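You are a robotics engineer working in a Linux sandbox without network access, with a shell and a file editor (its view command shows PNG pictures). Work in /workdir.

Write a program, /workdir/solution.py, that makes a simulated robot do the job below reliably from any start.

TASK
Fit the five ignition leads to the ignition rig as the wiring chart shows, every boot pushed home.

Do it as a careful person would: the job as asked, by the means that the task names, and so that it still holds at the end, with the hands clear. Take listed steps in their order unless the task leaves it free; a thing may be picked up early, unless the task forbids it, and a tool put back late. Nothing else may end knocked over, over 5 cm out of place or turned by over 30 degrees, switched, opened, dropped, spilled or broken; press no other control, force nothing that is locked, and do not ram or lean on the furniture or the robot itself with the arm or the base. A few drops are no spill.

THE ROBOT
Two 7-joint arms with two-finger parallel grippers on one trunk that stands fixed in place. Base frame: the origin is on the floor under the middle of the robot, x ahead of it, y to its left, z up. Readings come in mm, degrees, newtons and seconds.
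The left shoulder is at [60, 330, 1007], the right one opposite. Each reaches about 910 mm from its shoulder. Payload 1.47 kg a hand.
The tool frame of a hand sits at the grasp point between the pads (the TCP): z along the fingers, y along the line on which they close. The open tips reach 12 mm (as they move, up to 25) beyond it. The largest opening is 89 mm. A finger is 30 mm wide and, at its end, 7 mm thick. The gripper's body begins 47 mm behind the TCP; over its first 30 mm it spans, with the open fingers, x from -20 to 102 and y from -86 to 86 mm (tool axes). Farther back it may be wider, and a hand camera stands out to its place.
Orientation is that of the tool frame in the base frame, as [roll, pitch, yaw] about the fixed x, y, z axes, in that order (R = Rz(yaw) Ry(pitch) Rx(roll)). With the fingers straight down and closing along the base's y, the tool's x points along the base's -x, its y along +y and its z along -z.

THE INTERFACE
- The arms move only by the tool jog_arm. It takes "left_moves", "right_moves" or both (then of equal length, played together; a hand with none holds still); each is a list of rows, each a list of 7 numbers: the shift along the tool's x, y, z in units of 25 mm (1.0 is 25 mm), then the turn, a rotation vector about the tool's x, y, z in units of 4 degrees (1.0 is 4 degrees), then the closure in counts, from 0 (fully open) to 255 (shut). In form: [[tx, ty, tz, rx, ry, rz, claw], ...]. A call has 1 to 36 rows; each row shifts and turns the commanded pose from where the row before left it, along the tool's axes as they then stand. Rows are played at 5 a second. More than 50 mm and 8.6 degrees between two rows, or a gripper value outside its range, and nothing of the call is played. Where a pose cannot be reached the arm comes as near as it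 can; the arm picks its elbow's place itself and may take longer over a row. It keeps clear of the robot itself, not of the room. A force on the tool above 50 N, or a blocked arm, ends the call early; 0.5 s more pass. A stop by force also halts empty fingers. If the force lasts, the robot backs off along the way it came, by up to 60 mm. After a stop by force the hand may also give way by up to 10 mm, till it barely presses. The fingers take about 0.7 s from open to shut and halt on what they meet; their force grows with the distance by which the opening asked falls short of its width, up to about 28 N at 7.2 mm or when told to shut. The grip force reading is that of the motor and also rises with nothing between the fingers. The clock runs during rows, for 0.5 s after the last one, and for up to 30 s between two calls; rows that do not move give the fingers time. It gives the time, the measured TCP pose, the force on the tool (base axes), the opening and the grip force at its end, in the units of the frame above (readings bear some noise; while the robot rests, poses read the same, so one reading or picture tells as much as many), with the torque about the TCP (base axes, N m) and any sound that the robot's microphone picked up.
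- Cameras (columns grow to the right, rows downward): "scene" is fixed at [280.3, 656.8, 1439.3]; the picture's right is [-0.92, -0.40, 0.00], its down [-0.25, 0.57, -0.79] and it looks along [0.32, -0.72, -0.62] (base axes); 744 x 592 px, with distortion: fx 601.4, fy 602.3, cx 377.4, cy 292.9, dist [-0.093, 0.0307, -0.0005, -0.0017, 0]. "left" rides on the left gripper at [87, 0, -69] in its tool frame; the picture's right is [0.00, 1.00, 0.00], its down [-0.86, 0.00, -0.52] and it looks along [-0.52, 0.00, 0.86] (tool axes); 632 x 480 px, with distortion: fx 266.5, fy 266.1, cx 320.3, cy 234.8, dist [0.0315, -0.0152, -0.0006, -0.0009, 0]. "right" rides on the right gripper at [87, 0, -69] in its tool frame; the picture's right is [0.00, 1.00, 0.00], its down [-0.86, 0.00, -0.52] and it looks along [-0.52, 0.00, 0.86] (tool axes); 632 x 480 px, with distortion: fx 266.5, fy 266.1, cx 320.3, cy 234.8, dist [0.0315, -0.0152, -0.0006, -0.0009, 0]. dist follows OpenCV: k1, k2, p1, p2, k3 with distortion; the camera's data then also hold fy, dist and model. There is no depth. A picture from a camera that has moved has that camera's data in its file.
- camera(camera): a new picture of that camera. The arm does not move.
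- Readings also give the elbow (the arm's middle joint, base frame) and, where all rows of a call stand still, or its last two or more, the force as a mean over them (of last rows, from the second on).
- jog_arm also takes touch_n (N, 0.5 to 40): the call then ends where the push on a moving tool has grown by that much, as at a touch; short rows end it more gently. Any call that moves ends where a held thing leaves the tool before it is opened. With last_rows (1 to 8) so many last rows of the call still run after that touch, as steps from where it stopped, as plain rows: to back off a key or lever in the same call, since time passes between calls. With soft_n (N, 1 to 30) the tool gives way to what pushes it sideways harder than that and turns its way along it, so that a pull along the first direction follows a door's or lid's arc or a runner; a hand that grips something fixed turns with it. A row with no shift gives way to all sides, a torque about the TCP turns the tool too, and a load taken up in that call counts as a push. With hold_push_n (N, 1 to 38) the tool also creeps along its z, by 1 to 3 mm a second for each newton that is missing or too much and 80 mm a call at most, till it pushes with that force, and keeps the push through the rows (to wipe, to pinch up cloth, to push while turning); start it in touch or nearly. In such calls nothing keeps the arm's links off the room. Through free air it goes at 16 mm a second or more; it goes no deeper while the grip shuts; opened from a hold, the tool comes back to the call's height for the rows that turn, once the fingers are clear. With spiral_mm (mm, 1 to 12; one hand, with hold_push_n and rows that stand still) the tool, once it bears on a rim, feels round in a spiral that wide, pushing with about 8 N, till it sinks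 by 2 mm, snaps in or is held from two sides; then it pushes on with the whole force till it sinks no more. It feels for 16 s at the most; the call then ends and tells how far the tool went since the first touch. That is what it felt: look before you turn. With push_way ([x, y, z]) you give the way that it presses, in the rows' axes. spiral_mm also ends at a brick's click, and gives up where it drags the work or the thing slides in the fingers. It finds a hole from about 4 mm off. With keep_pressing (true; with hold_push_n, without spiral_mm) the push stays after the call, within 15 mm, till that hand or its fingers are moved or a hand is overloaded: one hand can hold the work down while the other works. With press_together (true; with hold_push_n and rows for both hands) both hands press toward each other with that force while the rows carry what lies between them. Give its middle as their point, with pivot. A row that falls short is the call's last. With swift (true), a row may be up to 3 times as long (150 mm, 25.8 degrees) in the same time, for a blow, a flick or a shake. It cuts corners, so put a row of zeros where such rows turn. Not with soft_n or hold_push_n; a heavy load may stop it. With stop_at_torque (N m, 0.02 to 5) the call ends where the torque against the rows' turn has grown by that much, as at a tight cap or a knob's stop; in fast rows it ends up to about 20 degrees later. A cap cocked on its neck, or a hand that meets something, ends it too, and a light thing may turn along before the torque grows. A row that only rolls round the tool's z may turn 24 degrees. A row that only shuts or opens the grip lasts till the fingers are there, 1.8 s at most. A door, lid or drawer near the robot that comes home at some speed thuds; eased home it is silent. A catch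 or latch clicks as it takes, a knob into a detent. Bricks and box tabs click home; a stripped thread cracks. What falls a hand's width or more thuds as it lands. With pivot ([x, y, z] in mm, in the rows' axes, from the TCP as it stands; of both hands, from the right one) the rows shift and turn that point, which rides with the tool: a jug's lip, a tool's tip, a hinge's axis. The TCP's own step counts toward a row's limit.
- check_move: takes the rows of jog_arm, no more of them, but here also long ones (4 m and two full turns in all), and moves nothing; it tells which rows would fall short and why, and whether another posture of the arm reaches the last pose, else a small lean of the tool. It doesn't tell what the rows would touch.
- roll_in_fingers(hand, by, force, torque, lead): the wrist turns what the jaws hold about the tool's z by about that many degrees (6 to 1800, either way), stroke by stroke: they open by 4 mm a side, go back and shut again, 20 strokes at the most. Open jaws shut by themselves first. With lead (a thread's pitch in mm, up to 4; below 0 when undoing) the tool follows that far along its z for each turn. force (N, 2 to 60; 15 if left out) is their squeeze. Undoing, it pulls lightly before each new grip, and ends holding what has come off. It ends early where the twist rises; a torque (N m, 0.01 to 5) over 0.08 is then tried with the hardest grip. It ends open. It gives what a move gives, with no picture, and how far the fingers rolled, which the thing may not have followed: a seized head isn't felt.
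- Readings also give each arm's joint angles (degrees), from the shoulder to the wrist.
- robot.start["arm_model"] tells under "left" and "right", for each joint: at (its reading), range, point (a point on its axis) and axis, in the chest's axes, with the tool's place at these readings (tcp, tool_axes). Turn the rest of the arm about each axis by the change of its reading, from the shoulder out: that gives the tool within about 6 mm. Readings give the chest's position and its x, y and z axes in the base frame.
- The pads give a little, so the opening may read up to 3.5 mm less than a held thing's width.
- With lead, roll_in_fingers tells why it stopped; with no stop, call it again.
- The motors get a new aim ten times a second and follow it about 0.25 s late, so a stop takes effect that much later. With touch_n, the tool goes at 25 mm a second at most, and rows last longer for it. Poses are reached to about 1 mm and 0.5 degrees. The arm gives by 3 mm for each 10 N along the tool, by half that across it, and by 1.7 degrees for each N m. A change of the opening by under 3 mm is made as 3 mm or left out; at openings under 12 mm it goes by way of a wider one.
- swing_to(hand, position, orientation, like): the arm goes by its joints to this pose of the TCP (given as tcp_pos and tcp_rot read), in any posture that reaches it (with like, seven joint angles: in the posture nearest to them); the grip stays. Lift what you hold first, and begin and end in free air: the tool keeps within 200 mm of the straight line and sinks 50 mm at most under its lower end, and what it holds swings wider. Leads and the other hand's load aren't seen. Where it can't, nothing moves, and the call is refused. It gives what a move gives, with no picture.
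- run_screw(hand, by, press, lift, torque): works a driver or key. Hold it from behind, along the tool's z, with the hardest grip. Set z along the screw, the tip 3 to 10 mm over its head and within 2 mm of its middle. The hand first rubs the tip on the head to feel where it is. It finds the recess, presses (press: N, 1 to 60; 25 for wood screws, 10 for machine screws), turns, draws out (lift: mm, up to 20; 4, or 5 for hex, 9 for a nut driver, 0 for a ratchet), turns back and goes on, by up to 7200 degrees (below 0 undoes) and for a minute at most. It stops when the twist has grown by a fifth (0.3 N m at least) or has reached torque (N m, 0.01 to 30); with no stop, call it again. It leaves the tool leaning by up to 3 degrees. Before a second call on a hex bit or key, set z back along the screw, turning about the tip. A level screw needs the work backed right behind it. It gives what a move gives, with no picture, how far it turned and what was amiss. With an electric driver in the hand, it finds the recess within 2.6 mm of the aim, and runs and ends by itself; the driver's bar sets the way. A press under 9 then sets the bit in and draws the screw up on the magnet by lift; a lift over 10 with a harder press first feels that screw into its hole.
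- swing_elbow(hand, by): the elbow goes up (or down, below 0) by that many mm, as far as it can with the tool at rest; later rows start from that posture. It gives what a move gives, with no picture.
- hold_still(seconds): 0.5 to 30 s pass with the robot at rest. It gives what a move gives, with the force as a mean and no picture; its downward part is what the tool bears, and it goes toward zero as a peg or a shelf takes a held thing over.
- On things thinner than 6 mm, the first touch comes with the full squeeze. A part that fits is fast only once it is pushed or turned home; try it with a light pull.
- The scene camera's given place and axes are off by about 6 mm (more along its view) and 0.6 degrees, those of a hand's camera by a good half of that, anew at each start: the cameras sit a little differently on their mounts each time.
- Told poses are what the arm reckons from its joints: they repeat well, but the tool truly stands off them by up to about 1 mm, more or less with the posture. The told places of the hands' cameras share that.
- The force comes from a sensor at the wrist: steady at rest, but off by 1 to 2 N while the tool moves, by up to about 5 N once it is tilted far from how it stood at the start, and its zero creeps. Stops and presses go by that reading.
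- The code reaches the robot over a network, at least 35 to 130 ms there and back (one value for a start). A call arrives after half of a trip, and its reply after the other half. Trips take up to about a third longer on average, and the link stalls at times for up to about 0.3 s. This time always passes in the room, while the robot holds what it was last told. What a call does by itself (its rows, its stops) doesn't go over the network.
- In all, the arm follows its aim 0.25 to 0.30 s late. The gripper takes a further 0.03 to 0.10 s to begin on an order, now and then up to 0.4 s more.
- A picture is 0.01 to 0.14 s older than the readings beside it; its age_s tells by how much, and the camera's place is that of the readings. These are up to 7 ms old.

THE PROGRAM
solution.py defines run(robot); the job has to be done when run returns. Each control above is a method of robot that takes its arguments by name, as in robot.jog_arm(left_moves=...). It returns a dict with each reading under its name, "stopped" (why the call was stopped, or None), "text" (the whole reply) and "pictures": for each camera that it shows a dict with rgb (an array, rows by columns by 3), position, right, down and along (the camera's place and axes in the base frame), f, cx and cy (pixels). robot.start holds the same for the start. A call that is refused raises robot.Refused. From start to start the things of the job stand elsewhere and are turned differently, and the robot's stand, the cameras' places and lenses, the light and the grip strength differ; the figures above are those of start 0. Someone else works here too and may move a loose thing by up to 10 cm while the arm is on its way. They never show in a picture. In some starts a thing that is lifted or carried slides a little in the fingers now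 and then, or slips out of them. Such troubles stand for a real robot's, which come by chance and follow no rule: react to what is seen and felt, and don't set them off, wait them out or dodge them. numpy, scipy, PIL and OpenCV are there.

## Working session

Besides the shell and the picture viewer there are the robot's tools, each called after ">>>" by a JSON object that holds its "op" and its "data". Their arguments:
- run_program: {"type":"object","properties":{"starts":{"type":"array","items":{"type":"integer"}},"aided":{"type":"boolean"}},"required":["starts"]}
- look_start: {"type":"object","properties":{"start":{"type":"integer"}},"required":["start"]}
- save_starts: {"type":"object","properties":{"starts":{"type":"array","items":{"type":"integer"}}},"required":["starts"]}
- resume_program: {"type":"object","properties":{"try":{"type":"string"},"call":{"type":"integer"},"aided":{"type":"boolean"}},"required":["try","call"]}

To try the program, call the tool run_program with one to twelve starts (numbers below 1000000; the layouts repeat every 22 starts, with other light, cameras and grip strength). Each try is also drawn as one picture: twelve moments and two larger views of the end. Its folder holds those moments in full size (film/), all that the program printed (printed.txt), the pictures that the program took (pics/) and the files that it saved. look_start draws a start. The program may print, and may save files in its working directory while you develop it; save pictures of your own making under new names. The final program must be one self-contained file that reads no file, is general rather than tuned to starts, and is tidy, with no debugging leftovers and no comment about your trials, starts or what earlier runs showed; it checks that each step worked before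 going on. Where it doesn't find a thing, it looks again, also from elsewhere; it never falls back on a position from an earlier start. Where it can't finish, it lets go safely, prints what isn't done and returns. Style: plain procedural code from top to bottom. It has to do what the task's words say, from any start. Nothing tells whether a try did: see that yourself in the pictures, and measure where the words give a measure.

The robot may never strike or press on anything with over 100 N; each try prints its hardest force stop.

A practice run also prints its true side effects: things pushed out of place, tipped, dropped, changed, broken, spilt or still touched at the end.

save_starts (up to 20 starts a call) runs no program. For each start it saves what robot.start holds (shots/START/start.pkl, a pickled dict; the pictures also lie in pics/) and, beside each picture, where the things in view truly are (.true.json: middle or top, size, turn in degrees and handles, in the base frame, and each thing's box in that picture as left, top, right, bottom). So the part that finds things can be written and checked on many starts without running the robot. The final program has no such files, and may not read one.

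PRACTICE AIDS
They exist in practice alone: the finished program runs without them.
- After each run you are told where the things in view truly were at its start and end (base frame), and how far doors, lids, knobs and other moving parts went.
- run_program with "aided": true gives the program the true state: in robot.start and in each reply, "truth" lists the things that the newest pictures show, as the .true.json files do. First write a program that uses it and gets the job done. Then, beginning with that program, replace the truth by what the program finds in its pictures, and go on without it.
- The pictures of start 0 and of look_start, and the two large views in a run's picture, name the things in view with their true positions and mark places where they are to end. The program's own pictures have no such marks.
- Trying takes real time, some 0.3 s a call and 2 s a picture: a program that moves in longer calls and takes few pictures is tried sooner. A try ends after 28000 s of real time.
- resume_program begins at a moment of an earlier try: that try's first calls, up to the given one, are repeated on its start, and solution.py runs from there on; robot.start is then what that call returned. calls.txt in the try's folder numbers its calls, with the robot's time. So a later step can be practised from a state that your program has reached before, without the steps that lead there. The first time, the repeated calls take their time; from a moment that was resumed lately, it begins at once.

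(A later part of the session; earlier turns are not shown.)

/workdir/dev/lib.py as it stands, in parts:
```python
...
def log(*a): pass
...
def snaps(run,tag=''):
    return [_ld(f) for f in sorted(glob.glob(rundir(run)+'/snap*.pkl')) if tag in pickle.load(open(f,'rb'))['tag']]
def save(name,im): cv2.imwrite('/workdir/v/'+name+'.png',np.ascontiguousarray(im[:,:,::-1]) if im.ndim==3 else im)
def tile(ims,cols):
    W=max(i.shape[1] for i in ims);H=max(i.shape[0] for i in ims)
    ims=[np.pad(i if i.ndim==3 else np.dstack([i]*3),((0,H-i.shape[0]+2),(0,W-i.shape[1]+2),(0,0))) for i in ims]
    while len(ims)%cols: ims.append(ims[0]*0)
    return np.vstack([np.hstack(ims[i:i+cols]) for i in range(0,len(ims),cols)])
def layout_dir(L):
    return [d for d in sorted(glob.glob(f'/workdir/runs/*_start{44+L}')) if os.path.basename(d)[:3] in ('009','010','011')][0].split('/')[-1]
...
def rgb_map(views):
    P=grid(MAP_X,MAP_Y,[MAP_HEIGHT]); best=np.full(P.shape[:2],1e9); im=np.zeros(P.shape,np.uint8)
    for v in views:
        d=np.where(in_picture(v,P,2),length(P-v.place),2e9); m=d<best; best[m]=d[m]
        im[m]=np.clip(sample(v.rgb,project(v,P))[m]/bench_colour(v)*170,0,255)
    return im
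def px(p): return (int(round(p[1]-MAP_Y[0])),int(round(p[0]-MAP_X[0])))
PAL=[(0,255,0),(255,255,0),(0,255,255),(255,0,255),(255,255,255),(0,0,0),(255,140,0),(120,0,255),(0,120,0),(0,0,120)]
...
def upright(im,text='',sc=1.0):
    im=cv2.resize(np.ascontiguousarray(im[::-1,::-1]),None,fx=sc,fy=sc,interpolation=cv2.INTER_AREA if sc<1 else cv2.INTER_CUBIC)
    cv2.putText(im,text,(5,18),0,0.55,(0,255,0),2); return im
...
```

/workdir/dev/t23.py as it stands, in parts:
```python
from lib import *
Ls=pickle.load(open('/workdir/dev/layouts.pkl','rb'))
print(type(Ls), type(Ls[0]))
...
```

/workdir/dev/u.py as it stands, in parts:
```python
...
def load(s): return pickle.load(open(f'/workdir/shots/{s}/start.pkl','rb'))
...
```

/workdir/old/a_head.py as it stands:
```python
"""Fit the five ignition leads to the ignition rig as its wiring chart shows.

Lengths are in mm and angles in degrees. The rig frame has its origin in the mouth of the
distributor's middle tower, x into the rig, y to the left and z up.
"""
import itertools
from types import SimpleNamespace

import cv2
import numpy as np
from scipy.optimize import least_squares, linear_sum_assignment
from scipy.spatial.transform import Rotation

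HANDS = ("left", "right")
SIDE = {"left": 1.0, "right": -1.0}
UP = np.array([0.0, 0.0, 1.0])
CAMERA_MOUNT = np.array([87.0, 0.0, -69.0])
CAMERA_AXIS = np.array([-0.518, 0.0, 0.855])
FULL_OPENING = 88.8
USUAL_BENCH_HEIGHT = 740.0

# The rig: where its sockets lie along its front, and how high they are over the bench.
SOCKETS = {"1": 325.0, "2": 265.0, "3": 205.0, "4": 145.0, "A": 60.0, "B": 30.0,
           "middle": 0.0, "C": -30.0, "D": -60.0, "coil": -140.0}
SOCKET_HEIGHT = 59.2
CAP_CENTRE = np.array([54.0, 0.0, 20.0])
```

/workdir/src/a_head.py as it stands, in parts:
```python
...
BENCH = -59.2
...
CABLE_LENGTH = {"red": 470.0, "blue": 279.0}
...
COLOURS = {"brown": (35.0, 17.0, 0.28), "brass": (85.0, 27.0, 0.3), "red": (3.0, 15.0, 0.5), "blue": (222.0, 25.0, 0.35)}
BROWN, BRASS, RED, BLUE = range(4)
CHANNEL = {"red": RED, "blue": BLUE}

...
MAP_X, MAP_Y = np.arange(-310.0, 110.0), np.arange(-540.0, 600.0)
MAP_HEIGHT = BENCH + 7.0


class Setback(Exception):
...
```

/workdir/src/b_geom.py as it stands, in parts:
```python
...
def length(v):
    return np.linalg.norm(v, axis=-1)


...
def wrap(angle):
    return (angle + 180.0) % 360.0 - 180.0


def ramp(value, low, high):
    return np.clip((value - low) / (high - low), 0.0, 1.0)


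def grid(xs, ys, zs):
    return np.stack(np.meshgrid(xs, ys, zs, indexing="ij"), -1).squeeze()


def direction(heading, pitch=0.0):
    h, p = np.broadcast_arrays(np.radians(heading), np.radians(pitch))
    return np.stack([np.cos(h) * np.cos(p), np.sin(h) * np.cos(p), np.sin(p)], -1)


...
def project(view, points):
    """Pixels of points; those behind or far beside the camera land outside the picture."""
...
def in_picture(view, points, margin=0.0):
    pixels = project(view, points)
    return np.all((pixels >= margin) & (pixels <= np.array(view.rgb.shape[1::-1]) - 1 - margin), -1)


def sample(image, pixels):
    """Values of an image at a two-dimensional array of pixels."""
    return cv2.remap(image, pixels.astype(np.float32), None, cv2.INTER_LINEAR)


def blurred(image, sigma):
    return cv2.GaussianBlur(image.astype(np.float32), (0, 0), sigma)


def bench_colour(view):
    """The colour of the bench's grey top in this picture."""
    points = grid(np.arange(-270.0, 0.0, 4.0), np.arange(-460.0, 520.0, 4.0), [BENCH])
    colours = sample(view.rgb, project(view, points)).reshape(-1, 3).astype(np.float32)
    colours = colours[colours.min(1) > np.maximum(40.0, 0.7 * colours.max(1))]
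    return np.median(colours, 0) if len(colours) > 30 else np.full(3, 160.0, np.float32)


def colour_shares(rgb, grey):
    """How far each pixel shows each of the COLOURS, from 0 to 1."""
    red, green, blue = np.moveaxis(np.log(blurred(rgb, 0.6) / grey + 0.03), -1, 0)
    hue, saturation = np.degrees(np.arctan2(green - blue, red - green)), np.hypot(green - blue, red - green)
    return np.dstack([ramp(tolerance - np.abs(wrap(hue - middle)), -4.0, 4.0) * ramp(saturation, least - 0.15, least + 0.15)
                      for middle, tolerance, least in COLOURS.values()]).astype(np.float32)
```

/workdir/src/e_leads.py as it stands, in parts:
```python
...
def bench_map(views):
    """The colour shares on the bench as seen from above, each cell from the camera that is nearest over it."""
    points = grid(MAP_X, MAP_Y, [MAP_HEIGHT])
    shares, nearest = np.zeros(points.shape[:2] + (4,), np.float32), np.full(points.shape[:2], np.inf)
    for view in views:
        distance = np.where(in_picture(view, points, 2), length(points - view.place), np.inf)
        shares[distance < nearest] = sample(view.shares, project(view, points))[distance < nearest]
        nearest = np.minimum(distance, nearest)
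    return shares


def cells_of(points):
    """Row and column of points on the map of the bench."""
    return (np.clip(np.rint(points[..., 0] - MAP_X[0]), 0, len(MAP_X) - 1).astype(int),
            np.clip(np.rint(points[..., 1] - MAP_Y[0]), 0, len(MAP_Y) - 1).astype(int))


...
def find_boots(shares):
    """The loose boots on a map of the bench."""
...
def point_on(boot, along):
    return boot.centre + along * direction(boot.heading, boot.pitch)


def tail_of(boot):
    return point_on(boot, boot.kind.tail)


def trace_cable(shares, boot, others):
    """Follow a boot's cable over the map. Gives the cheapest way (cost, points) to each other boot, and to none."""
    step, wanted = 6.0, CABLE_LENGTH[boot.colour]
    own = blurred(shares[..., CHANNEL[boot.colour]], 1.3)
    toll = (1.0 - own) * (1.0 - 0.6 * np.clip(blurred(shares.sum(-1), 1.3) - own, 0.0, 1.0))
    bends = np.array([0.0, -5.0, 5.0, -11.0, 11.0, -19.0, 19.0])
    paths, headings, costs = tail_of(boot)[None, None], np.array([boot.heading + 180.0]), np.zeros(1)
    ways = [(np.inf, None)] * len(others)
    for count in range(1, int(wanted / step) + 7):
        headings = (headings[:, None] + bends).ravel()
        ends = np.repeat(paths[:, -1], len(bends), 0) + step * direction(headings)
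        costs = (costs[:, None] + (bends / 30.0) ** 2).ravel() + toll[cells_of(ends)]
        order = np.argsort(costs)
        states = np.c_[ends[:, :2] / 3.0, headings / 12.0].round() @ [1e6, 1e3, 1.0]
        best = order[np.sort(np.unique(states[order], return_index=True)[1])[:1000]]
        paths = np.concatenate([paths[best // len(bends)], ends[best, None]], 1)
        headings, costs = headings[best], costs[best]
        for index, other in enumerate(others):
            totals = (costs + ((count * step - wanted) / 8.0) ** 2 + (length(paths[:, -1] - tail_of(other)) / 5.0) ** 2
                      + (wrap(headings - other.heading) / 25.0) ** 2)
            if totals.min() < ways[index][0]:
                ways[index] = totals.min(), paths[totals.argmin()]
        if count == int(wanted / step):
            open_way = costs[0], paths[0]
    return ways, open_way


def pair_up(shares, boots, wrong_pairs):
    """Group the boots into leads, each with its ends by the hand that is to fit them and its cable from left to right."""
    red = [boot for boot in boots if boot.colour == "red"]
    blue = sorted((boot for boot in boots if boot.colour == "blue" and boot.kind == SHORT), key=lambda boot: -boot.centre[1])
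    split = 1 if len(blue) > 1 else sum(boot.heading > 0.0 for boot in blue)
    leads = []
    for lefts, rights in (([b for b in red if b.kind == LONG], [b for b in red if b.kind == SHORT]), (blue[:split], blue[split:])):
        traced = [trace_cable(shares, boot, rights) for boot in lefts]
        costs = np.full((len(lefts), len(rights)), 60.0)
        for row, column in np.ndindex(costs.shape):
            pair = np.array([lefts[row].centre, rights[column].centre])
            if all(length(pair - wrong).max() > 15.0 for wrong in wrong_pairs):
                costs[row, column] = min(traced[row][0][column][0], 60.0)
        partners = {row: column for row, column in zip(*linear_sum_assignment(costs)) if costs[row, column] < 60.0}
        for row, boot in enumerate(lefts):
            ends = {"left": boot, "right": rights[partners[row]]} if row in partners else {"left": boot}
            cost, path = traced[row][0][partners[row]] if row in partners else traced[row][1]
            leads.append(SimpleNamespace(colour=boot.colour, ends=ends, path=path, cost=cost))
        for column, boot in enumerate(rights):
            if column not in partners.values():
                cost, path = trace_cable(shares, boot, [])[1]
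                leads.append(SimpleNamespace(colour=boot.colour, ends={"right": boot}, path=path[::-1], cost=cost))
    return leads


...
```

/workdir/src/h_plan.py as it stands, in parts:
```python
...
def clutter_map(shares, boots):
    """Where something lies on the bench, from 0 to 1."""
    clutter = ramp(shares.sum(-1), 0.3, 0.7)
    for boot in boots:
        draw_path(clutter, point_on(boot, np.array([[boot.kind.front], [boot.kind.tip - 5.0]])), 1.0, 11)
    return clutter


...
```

View /workdir/v/m1.png

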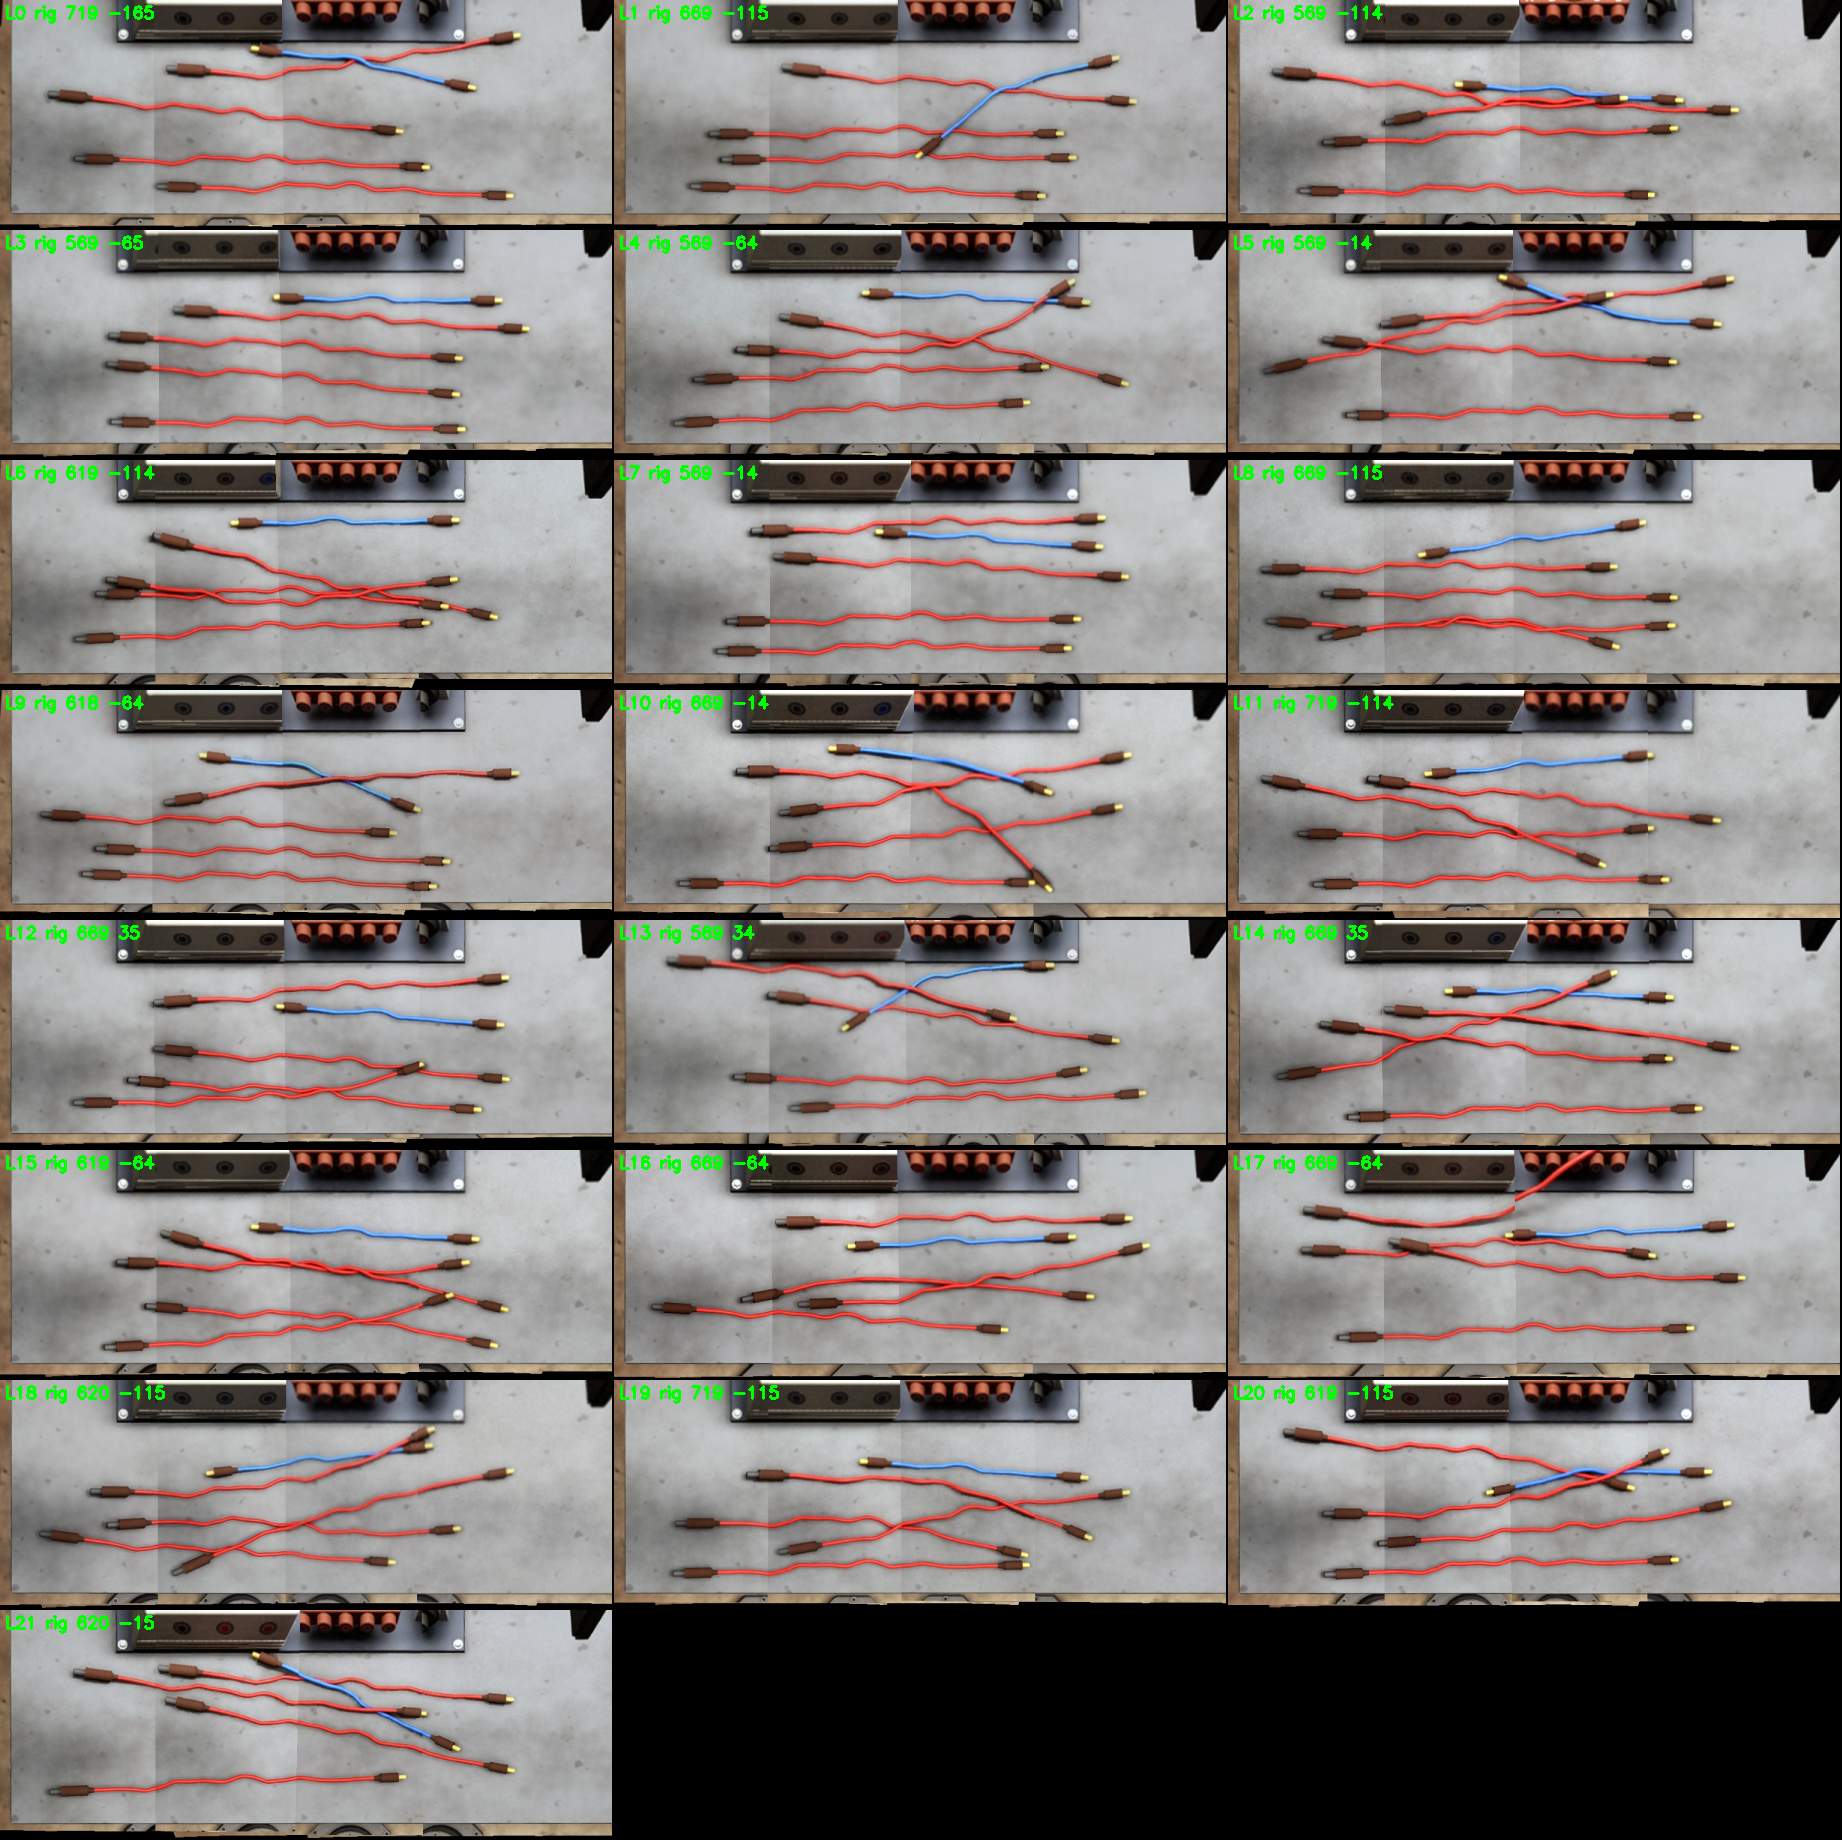

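```bash
cd /workdir && cat > dev/t24.py <<'E'
from lib import *
Ls=pickle.load(open('/workdir/dev/layouts.pkl','rb'))
ims=[]
for L in range(22):
    leads=Ls[L]['leads']
    views=None
    for i,j in itertools.combinations(range(len(leads)),2):
        a,b=leads[i],leads[j]
        if a.colour!='red' or b.colour!='red': continue
        d=length(a.path[:,None,:2]-b.path[None,:,:2])
        if d.min()>6: continue
        close=np.where(d.min(1)<7)[0]
        for grp in np.split(close,np.where(np.diff(close)>3)[0]+1):
            c=a.path[grp].mean(0)
            if views is None: views=[s['view'] for s in snaps(layout_dir(L),'survey')]
            v=min(views,key=lambda v:length(v.place-c))
            P=grid(c[0]+np.arange(22,-22,-0.4),c[1]+np.arange(70,-70,-0.4),[BENCH+7])
            im=cv2.remap(v.rgb,project(v,P).astype(np.float32),None,cv2.INTER_CUBIC)
            cv2.putText(im,'L%d %d-%d n%d'%(L,i,j,len(grp)),(3,12),0,0.45,(0,0,0),1)
            ims.append(im)
print(len(ims))
save('m1',tile(ims,4))
E
cd dev && python t24.py
```

```text
24
```

View /workdir/v/m1.png

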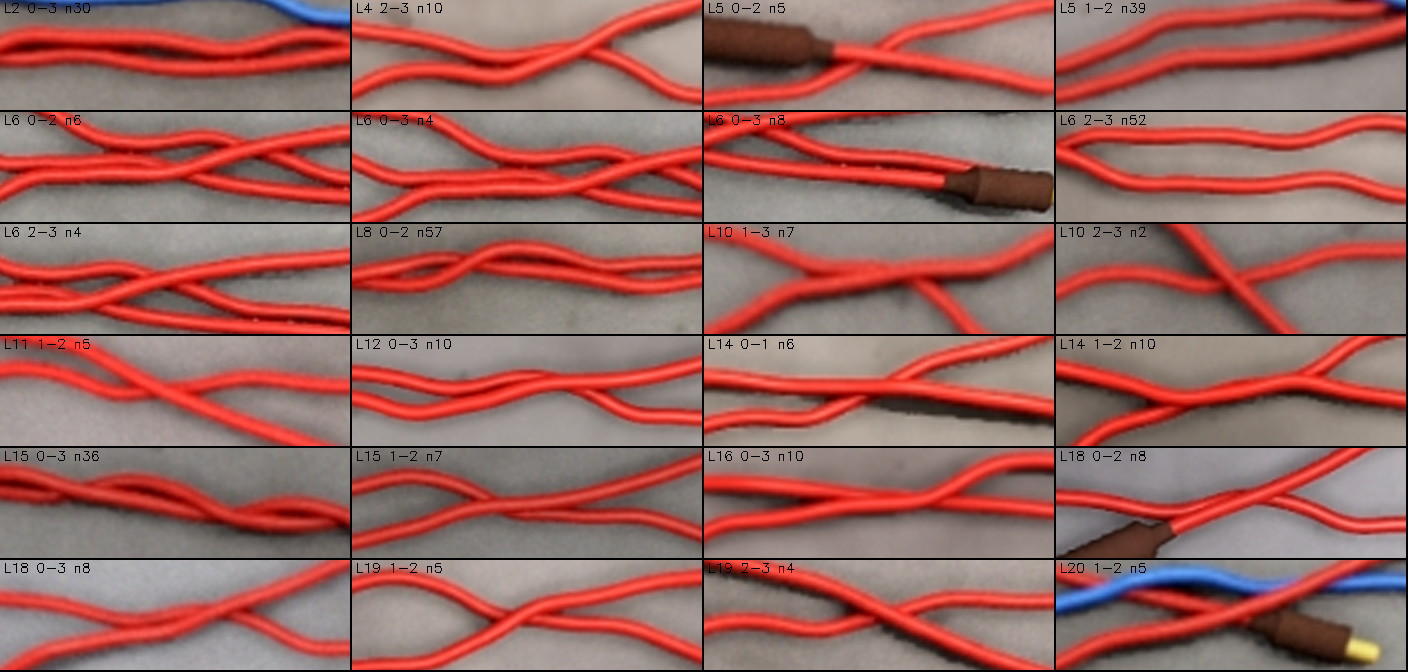

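```bash
cd /workdir && cp -r src src_v1 && cat > dev/t25.py <<'E'
from lib import *
import os
if not os.path.exists('/workdir/dev/views.pkl'):
    pickle.dump({L:[s['view'] for s in snaps(layout_dir(L),'survey')][:4] for L in range(22)},open('/workdir/dev/views.pkl','wb'))
V=pickle.load(open('/workdir/dev/views.pkl','rb'))
def shine_map(views):
    P=grid(MAP_X,MAP_Y,[MAP_HEIGHT]); best=np.full(P.shape[:2],1e9); im=np.zeros(P.shape[:2],np.float32)
    for v in views:
        lit=blurred(v.rgb,0.4)[...,[0,2]].max(-1)*ramp(v.shares[...,RED]+v.shares[...,BLUE],0.3,0.8)
        sh=(lit/np.maximum(cv2.dilate(lit,np.ones((9,9))),40)).astype(np.float32)
        d=np.where(in_picture(v,P,2),length(P-v.place),2e9); m=d<best; best[m]=d[m]
        im[m]=sample(sh,project(v,P))[m]
    return im
ims=[]
for L in (2,5,6,8,10,15):
    sh=shine_map(V[L]); print(L,len(V[L]))
    ims.append(upright((ramp(sh,0.7,1.0)*255).astype(np.uint8)[40:300,300:1020],'%d'%L,1.25))
save('m1',tile(ims,2))
E
cd dev && python t25.py
```

```text
2 4
5 4
6 4
8 4
10 4
15 4
```

View /workdir/v/m1.png

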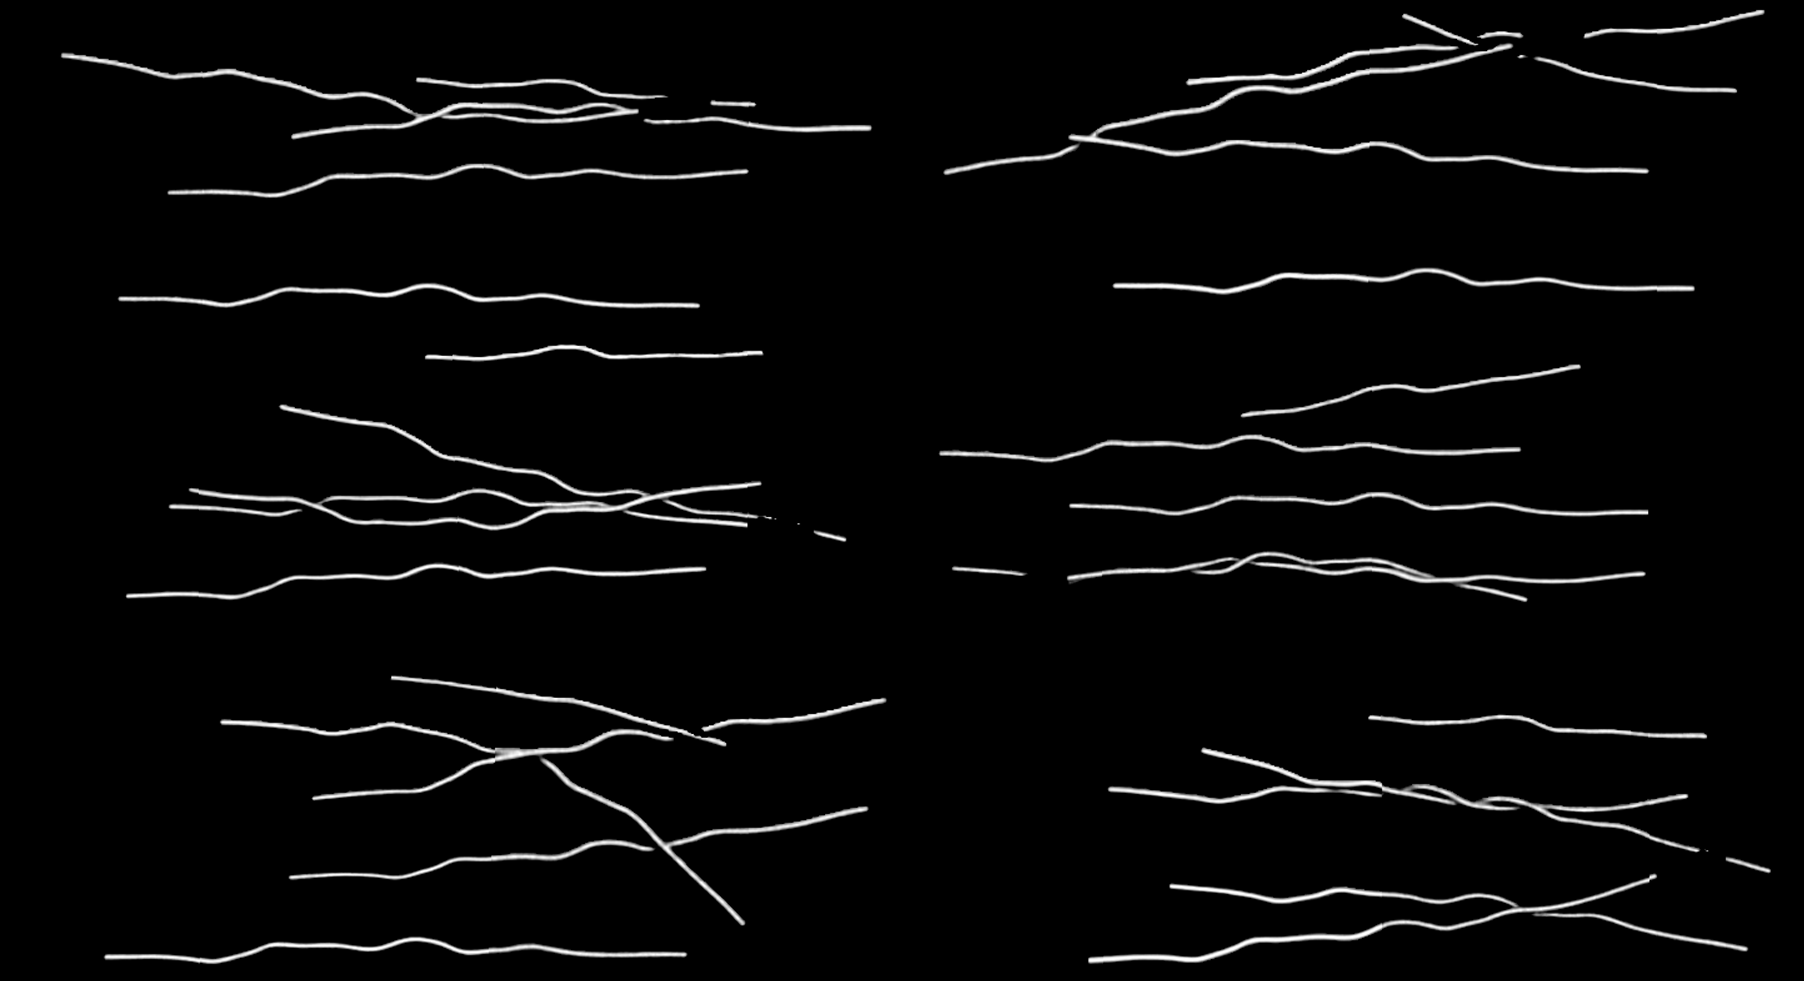

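```bash
cd /workdir && python - <<'E'
import re
s=open('src/b_geom.py').read()
old=s[s.index('def colour_shares'):]
new='''def colour_shares(rgb, grey):
    """How far each pixel shows each of the COLOURS, and the shine along the top of a red or blue cable, from 0 to 1."""
    red, green, blue = np.moveaxis(np.log(blurred(rgb, 0.6) / grey + 0.03), -1, 0)
    hue, saturation = np.degrees(np.arctan2(green - blue, red - green)), np.hypot(green - blue, red - green)
    shares = [ramp(tolerance - np.abs(wrap(hue - middle)), -4.0, 4.0) * ramp(saturation, least - 0.15, least + 0.15)
              for middle, tolerance, least in COLOURS.values()]
    for lit in (rgb[..., 0] * ramp(shares[RED], 0.3, 0.8), rgb[..., 2] * ramp(shares[BLUE], 0.3, 0.8)):
        shares.append(ramp(lit / np.maximum(cv2.dilate(lit, np.ones((9, 9))), 40.0), 0.7, 0.97))
    return np.dstack(shares).astype(np.float32)
'''
open('src/b_geom.py','w').write(s.replace(old,new))
s=open('src/a_head.py').read()
s=s.replace('''BROWN, BRASS, RED, BLUE = range(4)
CHANNEL = {"red": RED, "blue": BLUE}''','''BROWN, BRASS, RED, BLUE = range(4)
CHANNEL, SHINE = {"red": RED, "blue": BLUE}, {"red": 4, "blue": 5}''')
open('src/a_head.py','w').write(s)
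s=open('src/e_leads.py').read()
s=s.replace("np.zeros(points.shape[:2] + (4,), np.float32)","np.zeros(points.shape[:2] + (6,), np.float32)")
s=s.replace('''        shares[distance < nearest] = sample(view.shares, project(view, points))[distance < nearest]
''','''        shares[distance < nearest] = sample(view.shares, project(view, points))[distance < nearest]
''')
old=s[s.index('def trace_cable'):s.index('def pair_up')]
new='''def trace_cable(shares, boot, others):
    """Follow a boot's cable along its shine. Gives the cheapest way (cost, points) to each other boot, and to none."""
    wanted, own = CABLE_LENGTH[boot.colour], shares[..., CHANNEL[boot.colour]]
    covered = np.clip(blurred(shares[..., :4].sum(-1), 1.3) - own, 0.0, 1.0)
    toll = 0.8 - 0.4 * own - 0.4 * shares[..., SHINE[boot.colour]] - 0.55 * covered
    bends = np.array([0.0, -3.5, 3.5, -8.0, 8.0, -14.0, 14.0])
    paths = tail_of(boot) + np.arange(-2.0, 3.0)[:, None, None] * direction(boot.heading + 90.0)
    headings, costs, ways = np.full(5, boot.heading + 180.0), np.zeros(5), [(np.inf, None)] * len(others)
    for count in range(1, int(wanted / PATH_STEP) + 10):
        headings = (headings[:, None] + bends).ravel()
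        ends = np.repeat(paths[:, -1], len(bends), 0) + PATH_STEP * direction(headings)
        costs = (costs[:, None] + (bends / 25.0) ** 2).ravel() + toll[cells_of(ends)]
        order = np.argsort(costs)
        states = np.c_[ends[:, :2] / 2.0, headings / 10.0].round() @ [1e6, 1e3, 1.0]
        best = order[np.sort(np.unique(states[order], return_index=True)[1])[:1500]]
        paths = np.concatenate([paths[best // len(bends)], ends[best, None]], 1)
        headings, costs = headings[best], costs[best]
        for index, other in enumerate(others):
            totals = (costs + ((count * PATH_STEP - wanted) / 8.0) ** 2 + (length(paths[:, -1] - tail_of(other)) / 5.0) ** 2
                      + (wrap(headings - other.heading) / 25.0) ** 2)
            if totals.min() < ways[index][0]:
                ways[index] = totals.min(), paths[totals.argmin()]
        if count == int(wanted / PATH_STEP):
            open_way = costs[0], paths[0]
    return ways, open_way


'''
s=s.replace(old,new)
open('src/e_leads.py','w').write(s)
s=open('src/a_head.py').read()
s=s.replace('MAP_HEIGHT = BENCH + 7.0\n','MAP_HEIGHT = BENCH + 7.0\nPATH_STEP = 4.0\n')
open('src/a_head.py','w').write(s)
s=open('src/h_plan.py').read()
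s=s.replace('ramp(shares.sum(-1), 0.3, 0.7)','ramp(shares[..., :4].sum(-1), 0.3, 0.7)')
open('src/h_plan.py','w').write(s)
E
cat > dev/t26.py <<'E'
from lib import *
V=pickle.load(open('/workdir/dev/views.pkl','rb'))
def whole(l):
    pts=[l.path]+[point_on(b,np.arange(b.kind.tail,b.kind.tip,4.)[:,None]) for b in l.ends.values()]
    return np.vstack(pts)
ims=[];out={}
old=pickle.load(open('/workdir/dev/layouts.pkl','rb'))
for L in range(22):
    t=time.time()
    for v in V[L]: v.shares=colour_shares(v.rgb,bench_colour(v))
    sh=bench_map(V[L]); boots=find_boots(sh); leads=pair_up(sh,boots,[])
    im=rgb_map(V[L]); out[L]=dict(rig=old[L]['rig'],shares=sh.astype(np.float16),leads=leads,rgb=im.copy())
    res=[]
    for l,c in zip(leads,PAL):
        oth=np.vstack([whole(o) for o in leads if o is not l])
        near=length(l.path[:,None,:2]-oth[None,:,:2]).min(1)<13
        gap=(1-sh[...,SHINE[l.colour]][cells_of(l.path)])
        bur=(ramp(gap,0.15,0.6)*near).sum()*4
        res.append((l.colour[0],len(l.ends),round(l.cost,1),round(bur),round(length(l.ends['left'].centre-l.ends['right'].centre)) if len(l.ends)==2 else 0))
        cv2.polylines(im,[np.array([px(p) for p in l.path])],False,c,1)
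        for b in l.ends.values(): cv2.circle(im,px(b.centre),4,c,-1)
        l.bur=bur
    im=upright(im[:350,220:1080],'L%d'%L,1.05)
    for l,c in zip(leads,PAL):
        p=px(l.ends['right'].centre if 'right' in l.ends else l.path[-1]); cv2.putText(im,'%d'%l.bur,(int((1080-p[0])*1.05)+25,int((350-p[1])*1.05)+5),0,0.6,c,2)
    print(L,res,round(time.time()-t,1))
    if L in (2,4,5,6,8,10,12,14,15,16,17,19): ims.append(im)
pickle.dump(out,open('/workdir/dev/layouts2.pkl','wb'))
save('m1',tile(ims,2))
E
cd dev && python t26.py
```

```text
0 [('r', 2, np.float64(4.4), 0, 540), ('r', 2, np.float64(5.4), 0, 538), ('r', 2, np.float64(7.2), 0, 539), ('r', 2, np.float64(10.0), 22, 539), ('b', 2, np.float64(4.9), 1, 331)] 6.2
1 [('r', 2, np.float64(5.9), 25, 536), ('r', 2, np.float64(7.7), 21, 538), ('r', 2, np.float64(3.5), 0, 536), ('r', 2, np.float64(8.5), 22, 539), ('b', 2, np.float64(3.0), 4, 329)] 5.8
2 [('r', 2, np.float64(6.7), 13, 540), ('r', 2, np.float64(4.3), 0, 540), ('r', 2, np.float64(6.0), 0, 534), ('r', 2, np.float64(6.3), 17, 536), ('b', 2, np.float64(8.2), 44, 333)] 5.9
3 [('r', 2, np.float64(4.1), 0, 536), ('r', 2, np.float64(4.3), 0, 535), ('r', 2, np.float64(4.7), 0, 539), ('r', 2, np.float64(4.2), 0, 536), ('b', 2, np.float64(2.6), 0, 336)] 5.9
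4 [('r', 2, np.float64(4.2), 0, 539), ('r', 2, np.float64(5.2), 0, 536), ('r', 2, np.float64(5.4), 4, 538), ('r', 2, np.float64(5.7), 5, 524), ('b', 2, np.float64(7.4), 22, 332)] 6.2
5 [('r', 2, np.float64(4.2), 4, 533), ('r', 2, np.float64(8.9), 75, 540), ('r', 2, np.float64(5.6), 8, 541), ('r', 2, np.float64(3.3), 0, 536), ('b', 2, np.float64(9.0), 46, 330)] 6.0
6 [('r', 2, np.float64(9.6), 70, 540), ('r', 2, np.float64(4.5), 0, 539), ('r', 2, np.float64(4.4), 0, 532), ('r', 2, np.float64(7.2), 24, 536), ('b', 2, np.float64(3.8), 0, 332)] 5.8
7 [('r', 2, np.float64(4.8), 0, 536), ('r', 2, np.float64(6.3), 0, 538), ('r', 2, np.float64(6.0), 0, 541), ('r', 2, np.float64(6.2), 0, 538), ('b', 2, np.float64(3.2), 0, 333)] 6.1
8 [('r', 2, np.float64(5.3), 21, 532), ('r', 2, np.float64(5.4), 0, 536), ('r', 2, np.float64(9.2), 61, 533), ('r', 2, np.float64(6.8), 0, 538), ('b', 2, np.float64(4.4), 0, 335)] 5.7
9 [('r', 2, np.float64(5.9), 0, 538), ('r', 2, np.float64(6.8), 5, 538), ('r', 2, np.float64(5.6), 0, 541), ('r', 2, np.float64(4.2), 0, 536), ('b', 2, np.float64(13.4), 52, 334)] 6.3
10 [('r', 2, np.float64(3.7), 0, 540), ('r', 2, np.float64(8.0), 24, 537), ('r', 2, np.float64(6.1), 7, 540), ('r', 2, np.float64(6.3), 14, 508), ('b', 2, np.float64(3.4), 0, 335)] 6.0
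11 [('r', 2, np.float64(2.5), 0, 536), ('r', 2, np.float64(6.4), 4, 540), ('r', 2, np.float64(5.2), 0, 539), ('r', 2, np.float64(4.9), 0, 536), ('b', 2, np.float64(3.3), 0, 337)] 6.1
12 [('r', 2, np.float64(4.7), 0, 537), ('r', 2, np.float64(6.8), 0, 539), ('r', 2, np.float64(8.5), 40, 540), ('r', 2, np.float64(6.1), 9, 536), ('b', 2, np.float64(2.4), 0, 333)] 6.2
13 [('r', 2, np.float64(8.7), 25, 539), ('r', 2, np.float64(5.3), 0, 536), ('r', 2, np.float64(3.0), 0, 538), ('r', 2, np.float64(3.7), 0, 534), ('b', 2, np.float64(10.6), 25, 322)] 5.8
14 [('r', 2, np.float64(4.1), 0, 539), ('r', 2, np.float64(7.5), 18, 536), ('r', 2, np.float64(5.8), 0, 539), ('r', 2, np.float64(4.2), 0, 534), ('b', 2, np.float64(6.4), 22, 334)] 6.3
15 [('r', 2, np.float64(7.5), 39, 541), ('r', 2, np.float64(4.4), 0, 534), ('r', 2, np.float64(6.6), 14, 538), ('r', 2, np.float64(8.2), 40, 534), ('b', 2, np.float64(4.3), 0, 331)] 5.9
16 [('r', 2, np.float64(5.2), 0, 538), ('r', 2, np.float64(6.5), 0, 541), ('r', 2, np.float64(7.4), 0, 540), ('r', 2, np.float64(5.1), 6, 538), ('b', 2, np.float64(3.2), 0, 334)] 6.3
17 [('r', 2, np.float64(4.6), 0, 536), ('r', 1, np.float64(6.5), 0, 0), ('r', 2, np.float64(8.2), 38, 536), ('r', 2, np.float64(7.3), 4, 543), ('b', 2, np.float64(5.1), 0, 336)] 6.5
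18 [('r', 2, np.float64(4.4), 4, 540), ('r', 2, np.float64(6.3), 0, 531), ('r', 2, np.float64(6.0), 13, 540), ('r', 2, np.float64(7.2), 15, 536), ('b', 2, np.float64(10.6), 45, 331)] 6.2
19 [('r', 2, np.float64(3.1), 0, 538), ('r', 2, np.float64(5.8), 13, 536), ('r', 2, np.float64(6.0), 9, 540), ('r', 2, np.float64(4.1), 0, 535), ('b', 2, np.float64(3.7), 0, 335)] 6.1
20 [('r', 2, np.float64(4.8), 0, 536), ('r', 2, np.float64(6.4), 0, 533), ('r', 2, np.float64(11.2), 37, 537), ('r', 2, np.float64(6.0), 0, 539), ('b', 2, np.float64(8.0), 41, 331)] 6.0
21 [('r', 2, np.float64(4.4), 0, 538), ('r', 2, np.float64(4.9), 0, 539), ('r', 2, np.float64(5.3), 0, 540), ('r', 2, np.float64(11.8), 44, 540), ('b', 2, np.float64(6.9), 29, 336)] 5.6
```

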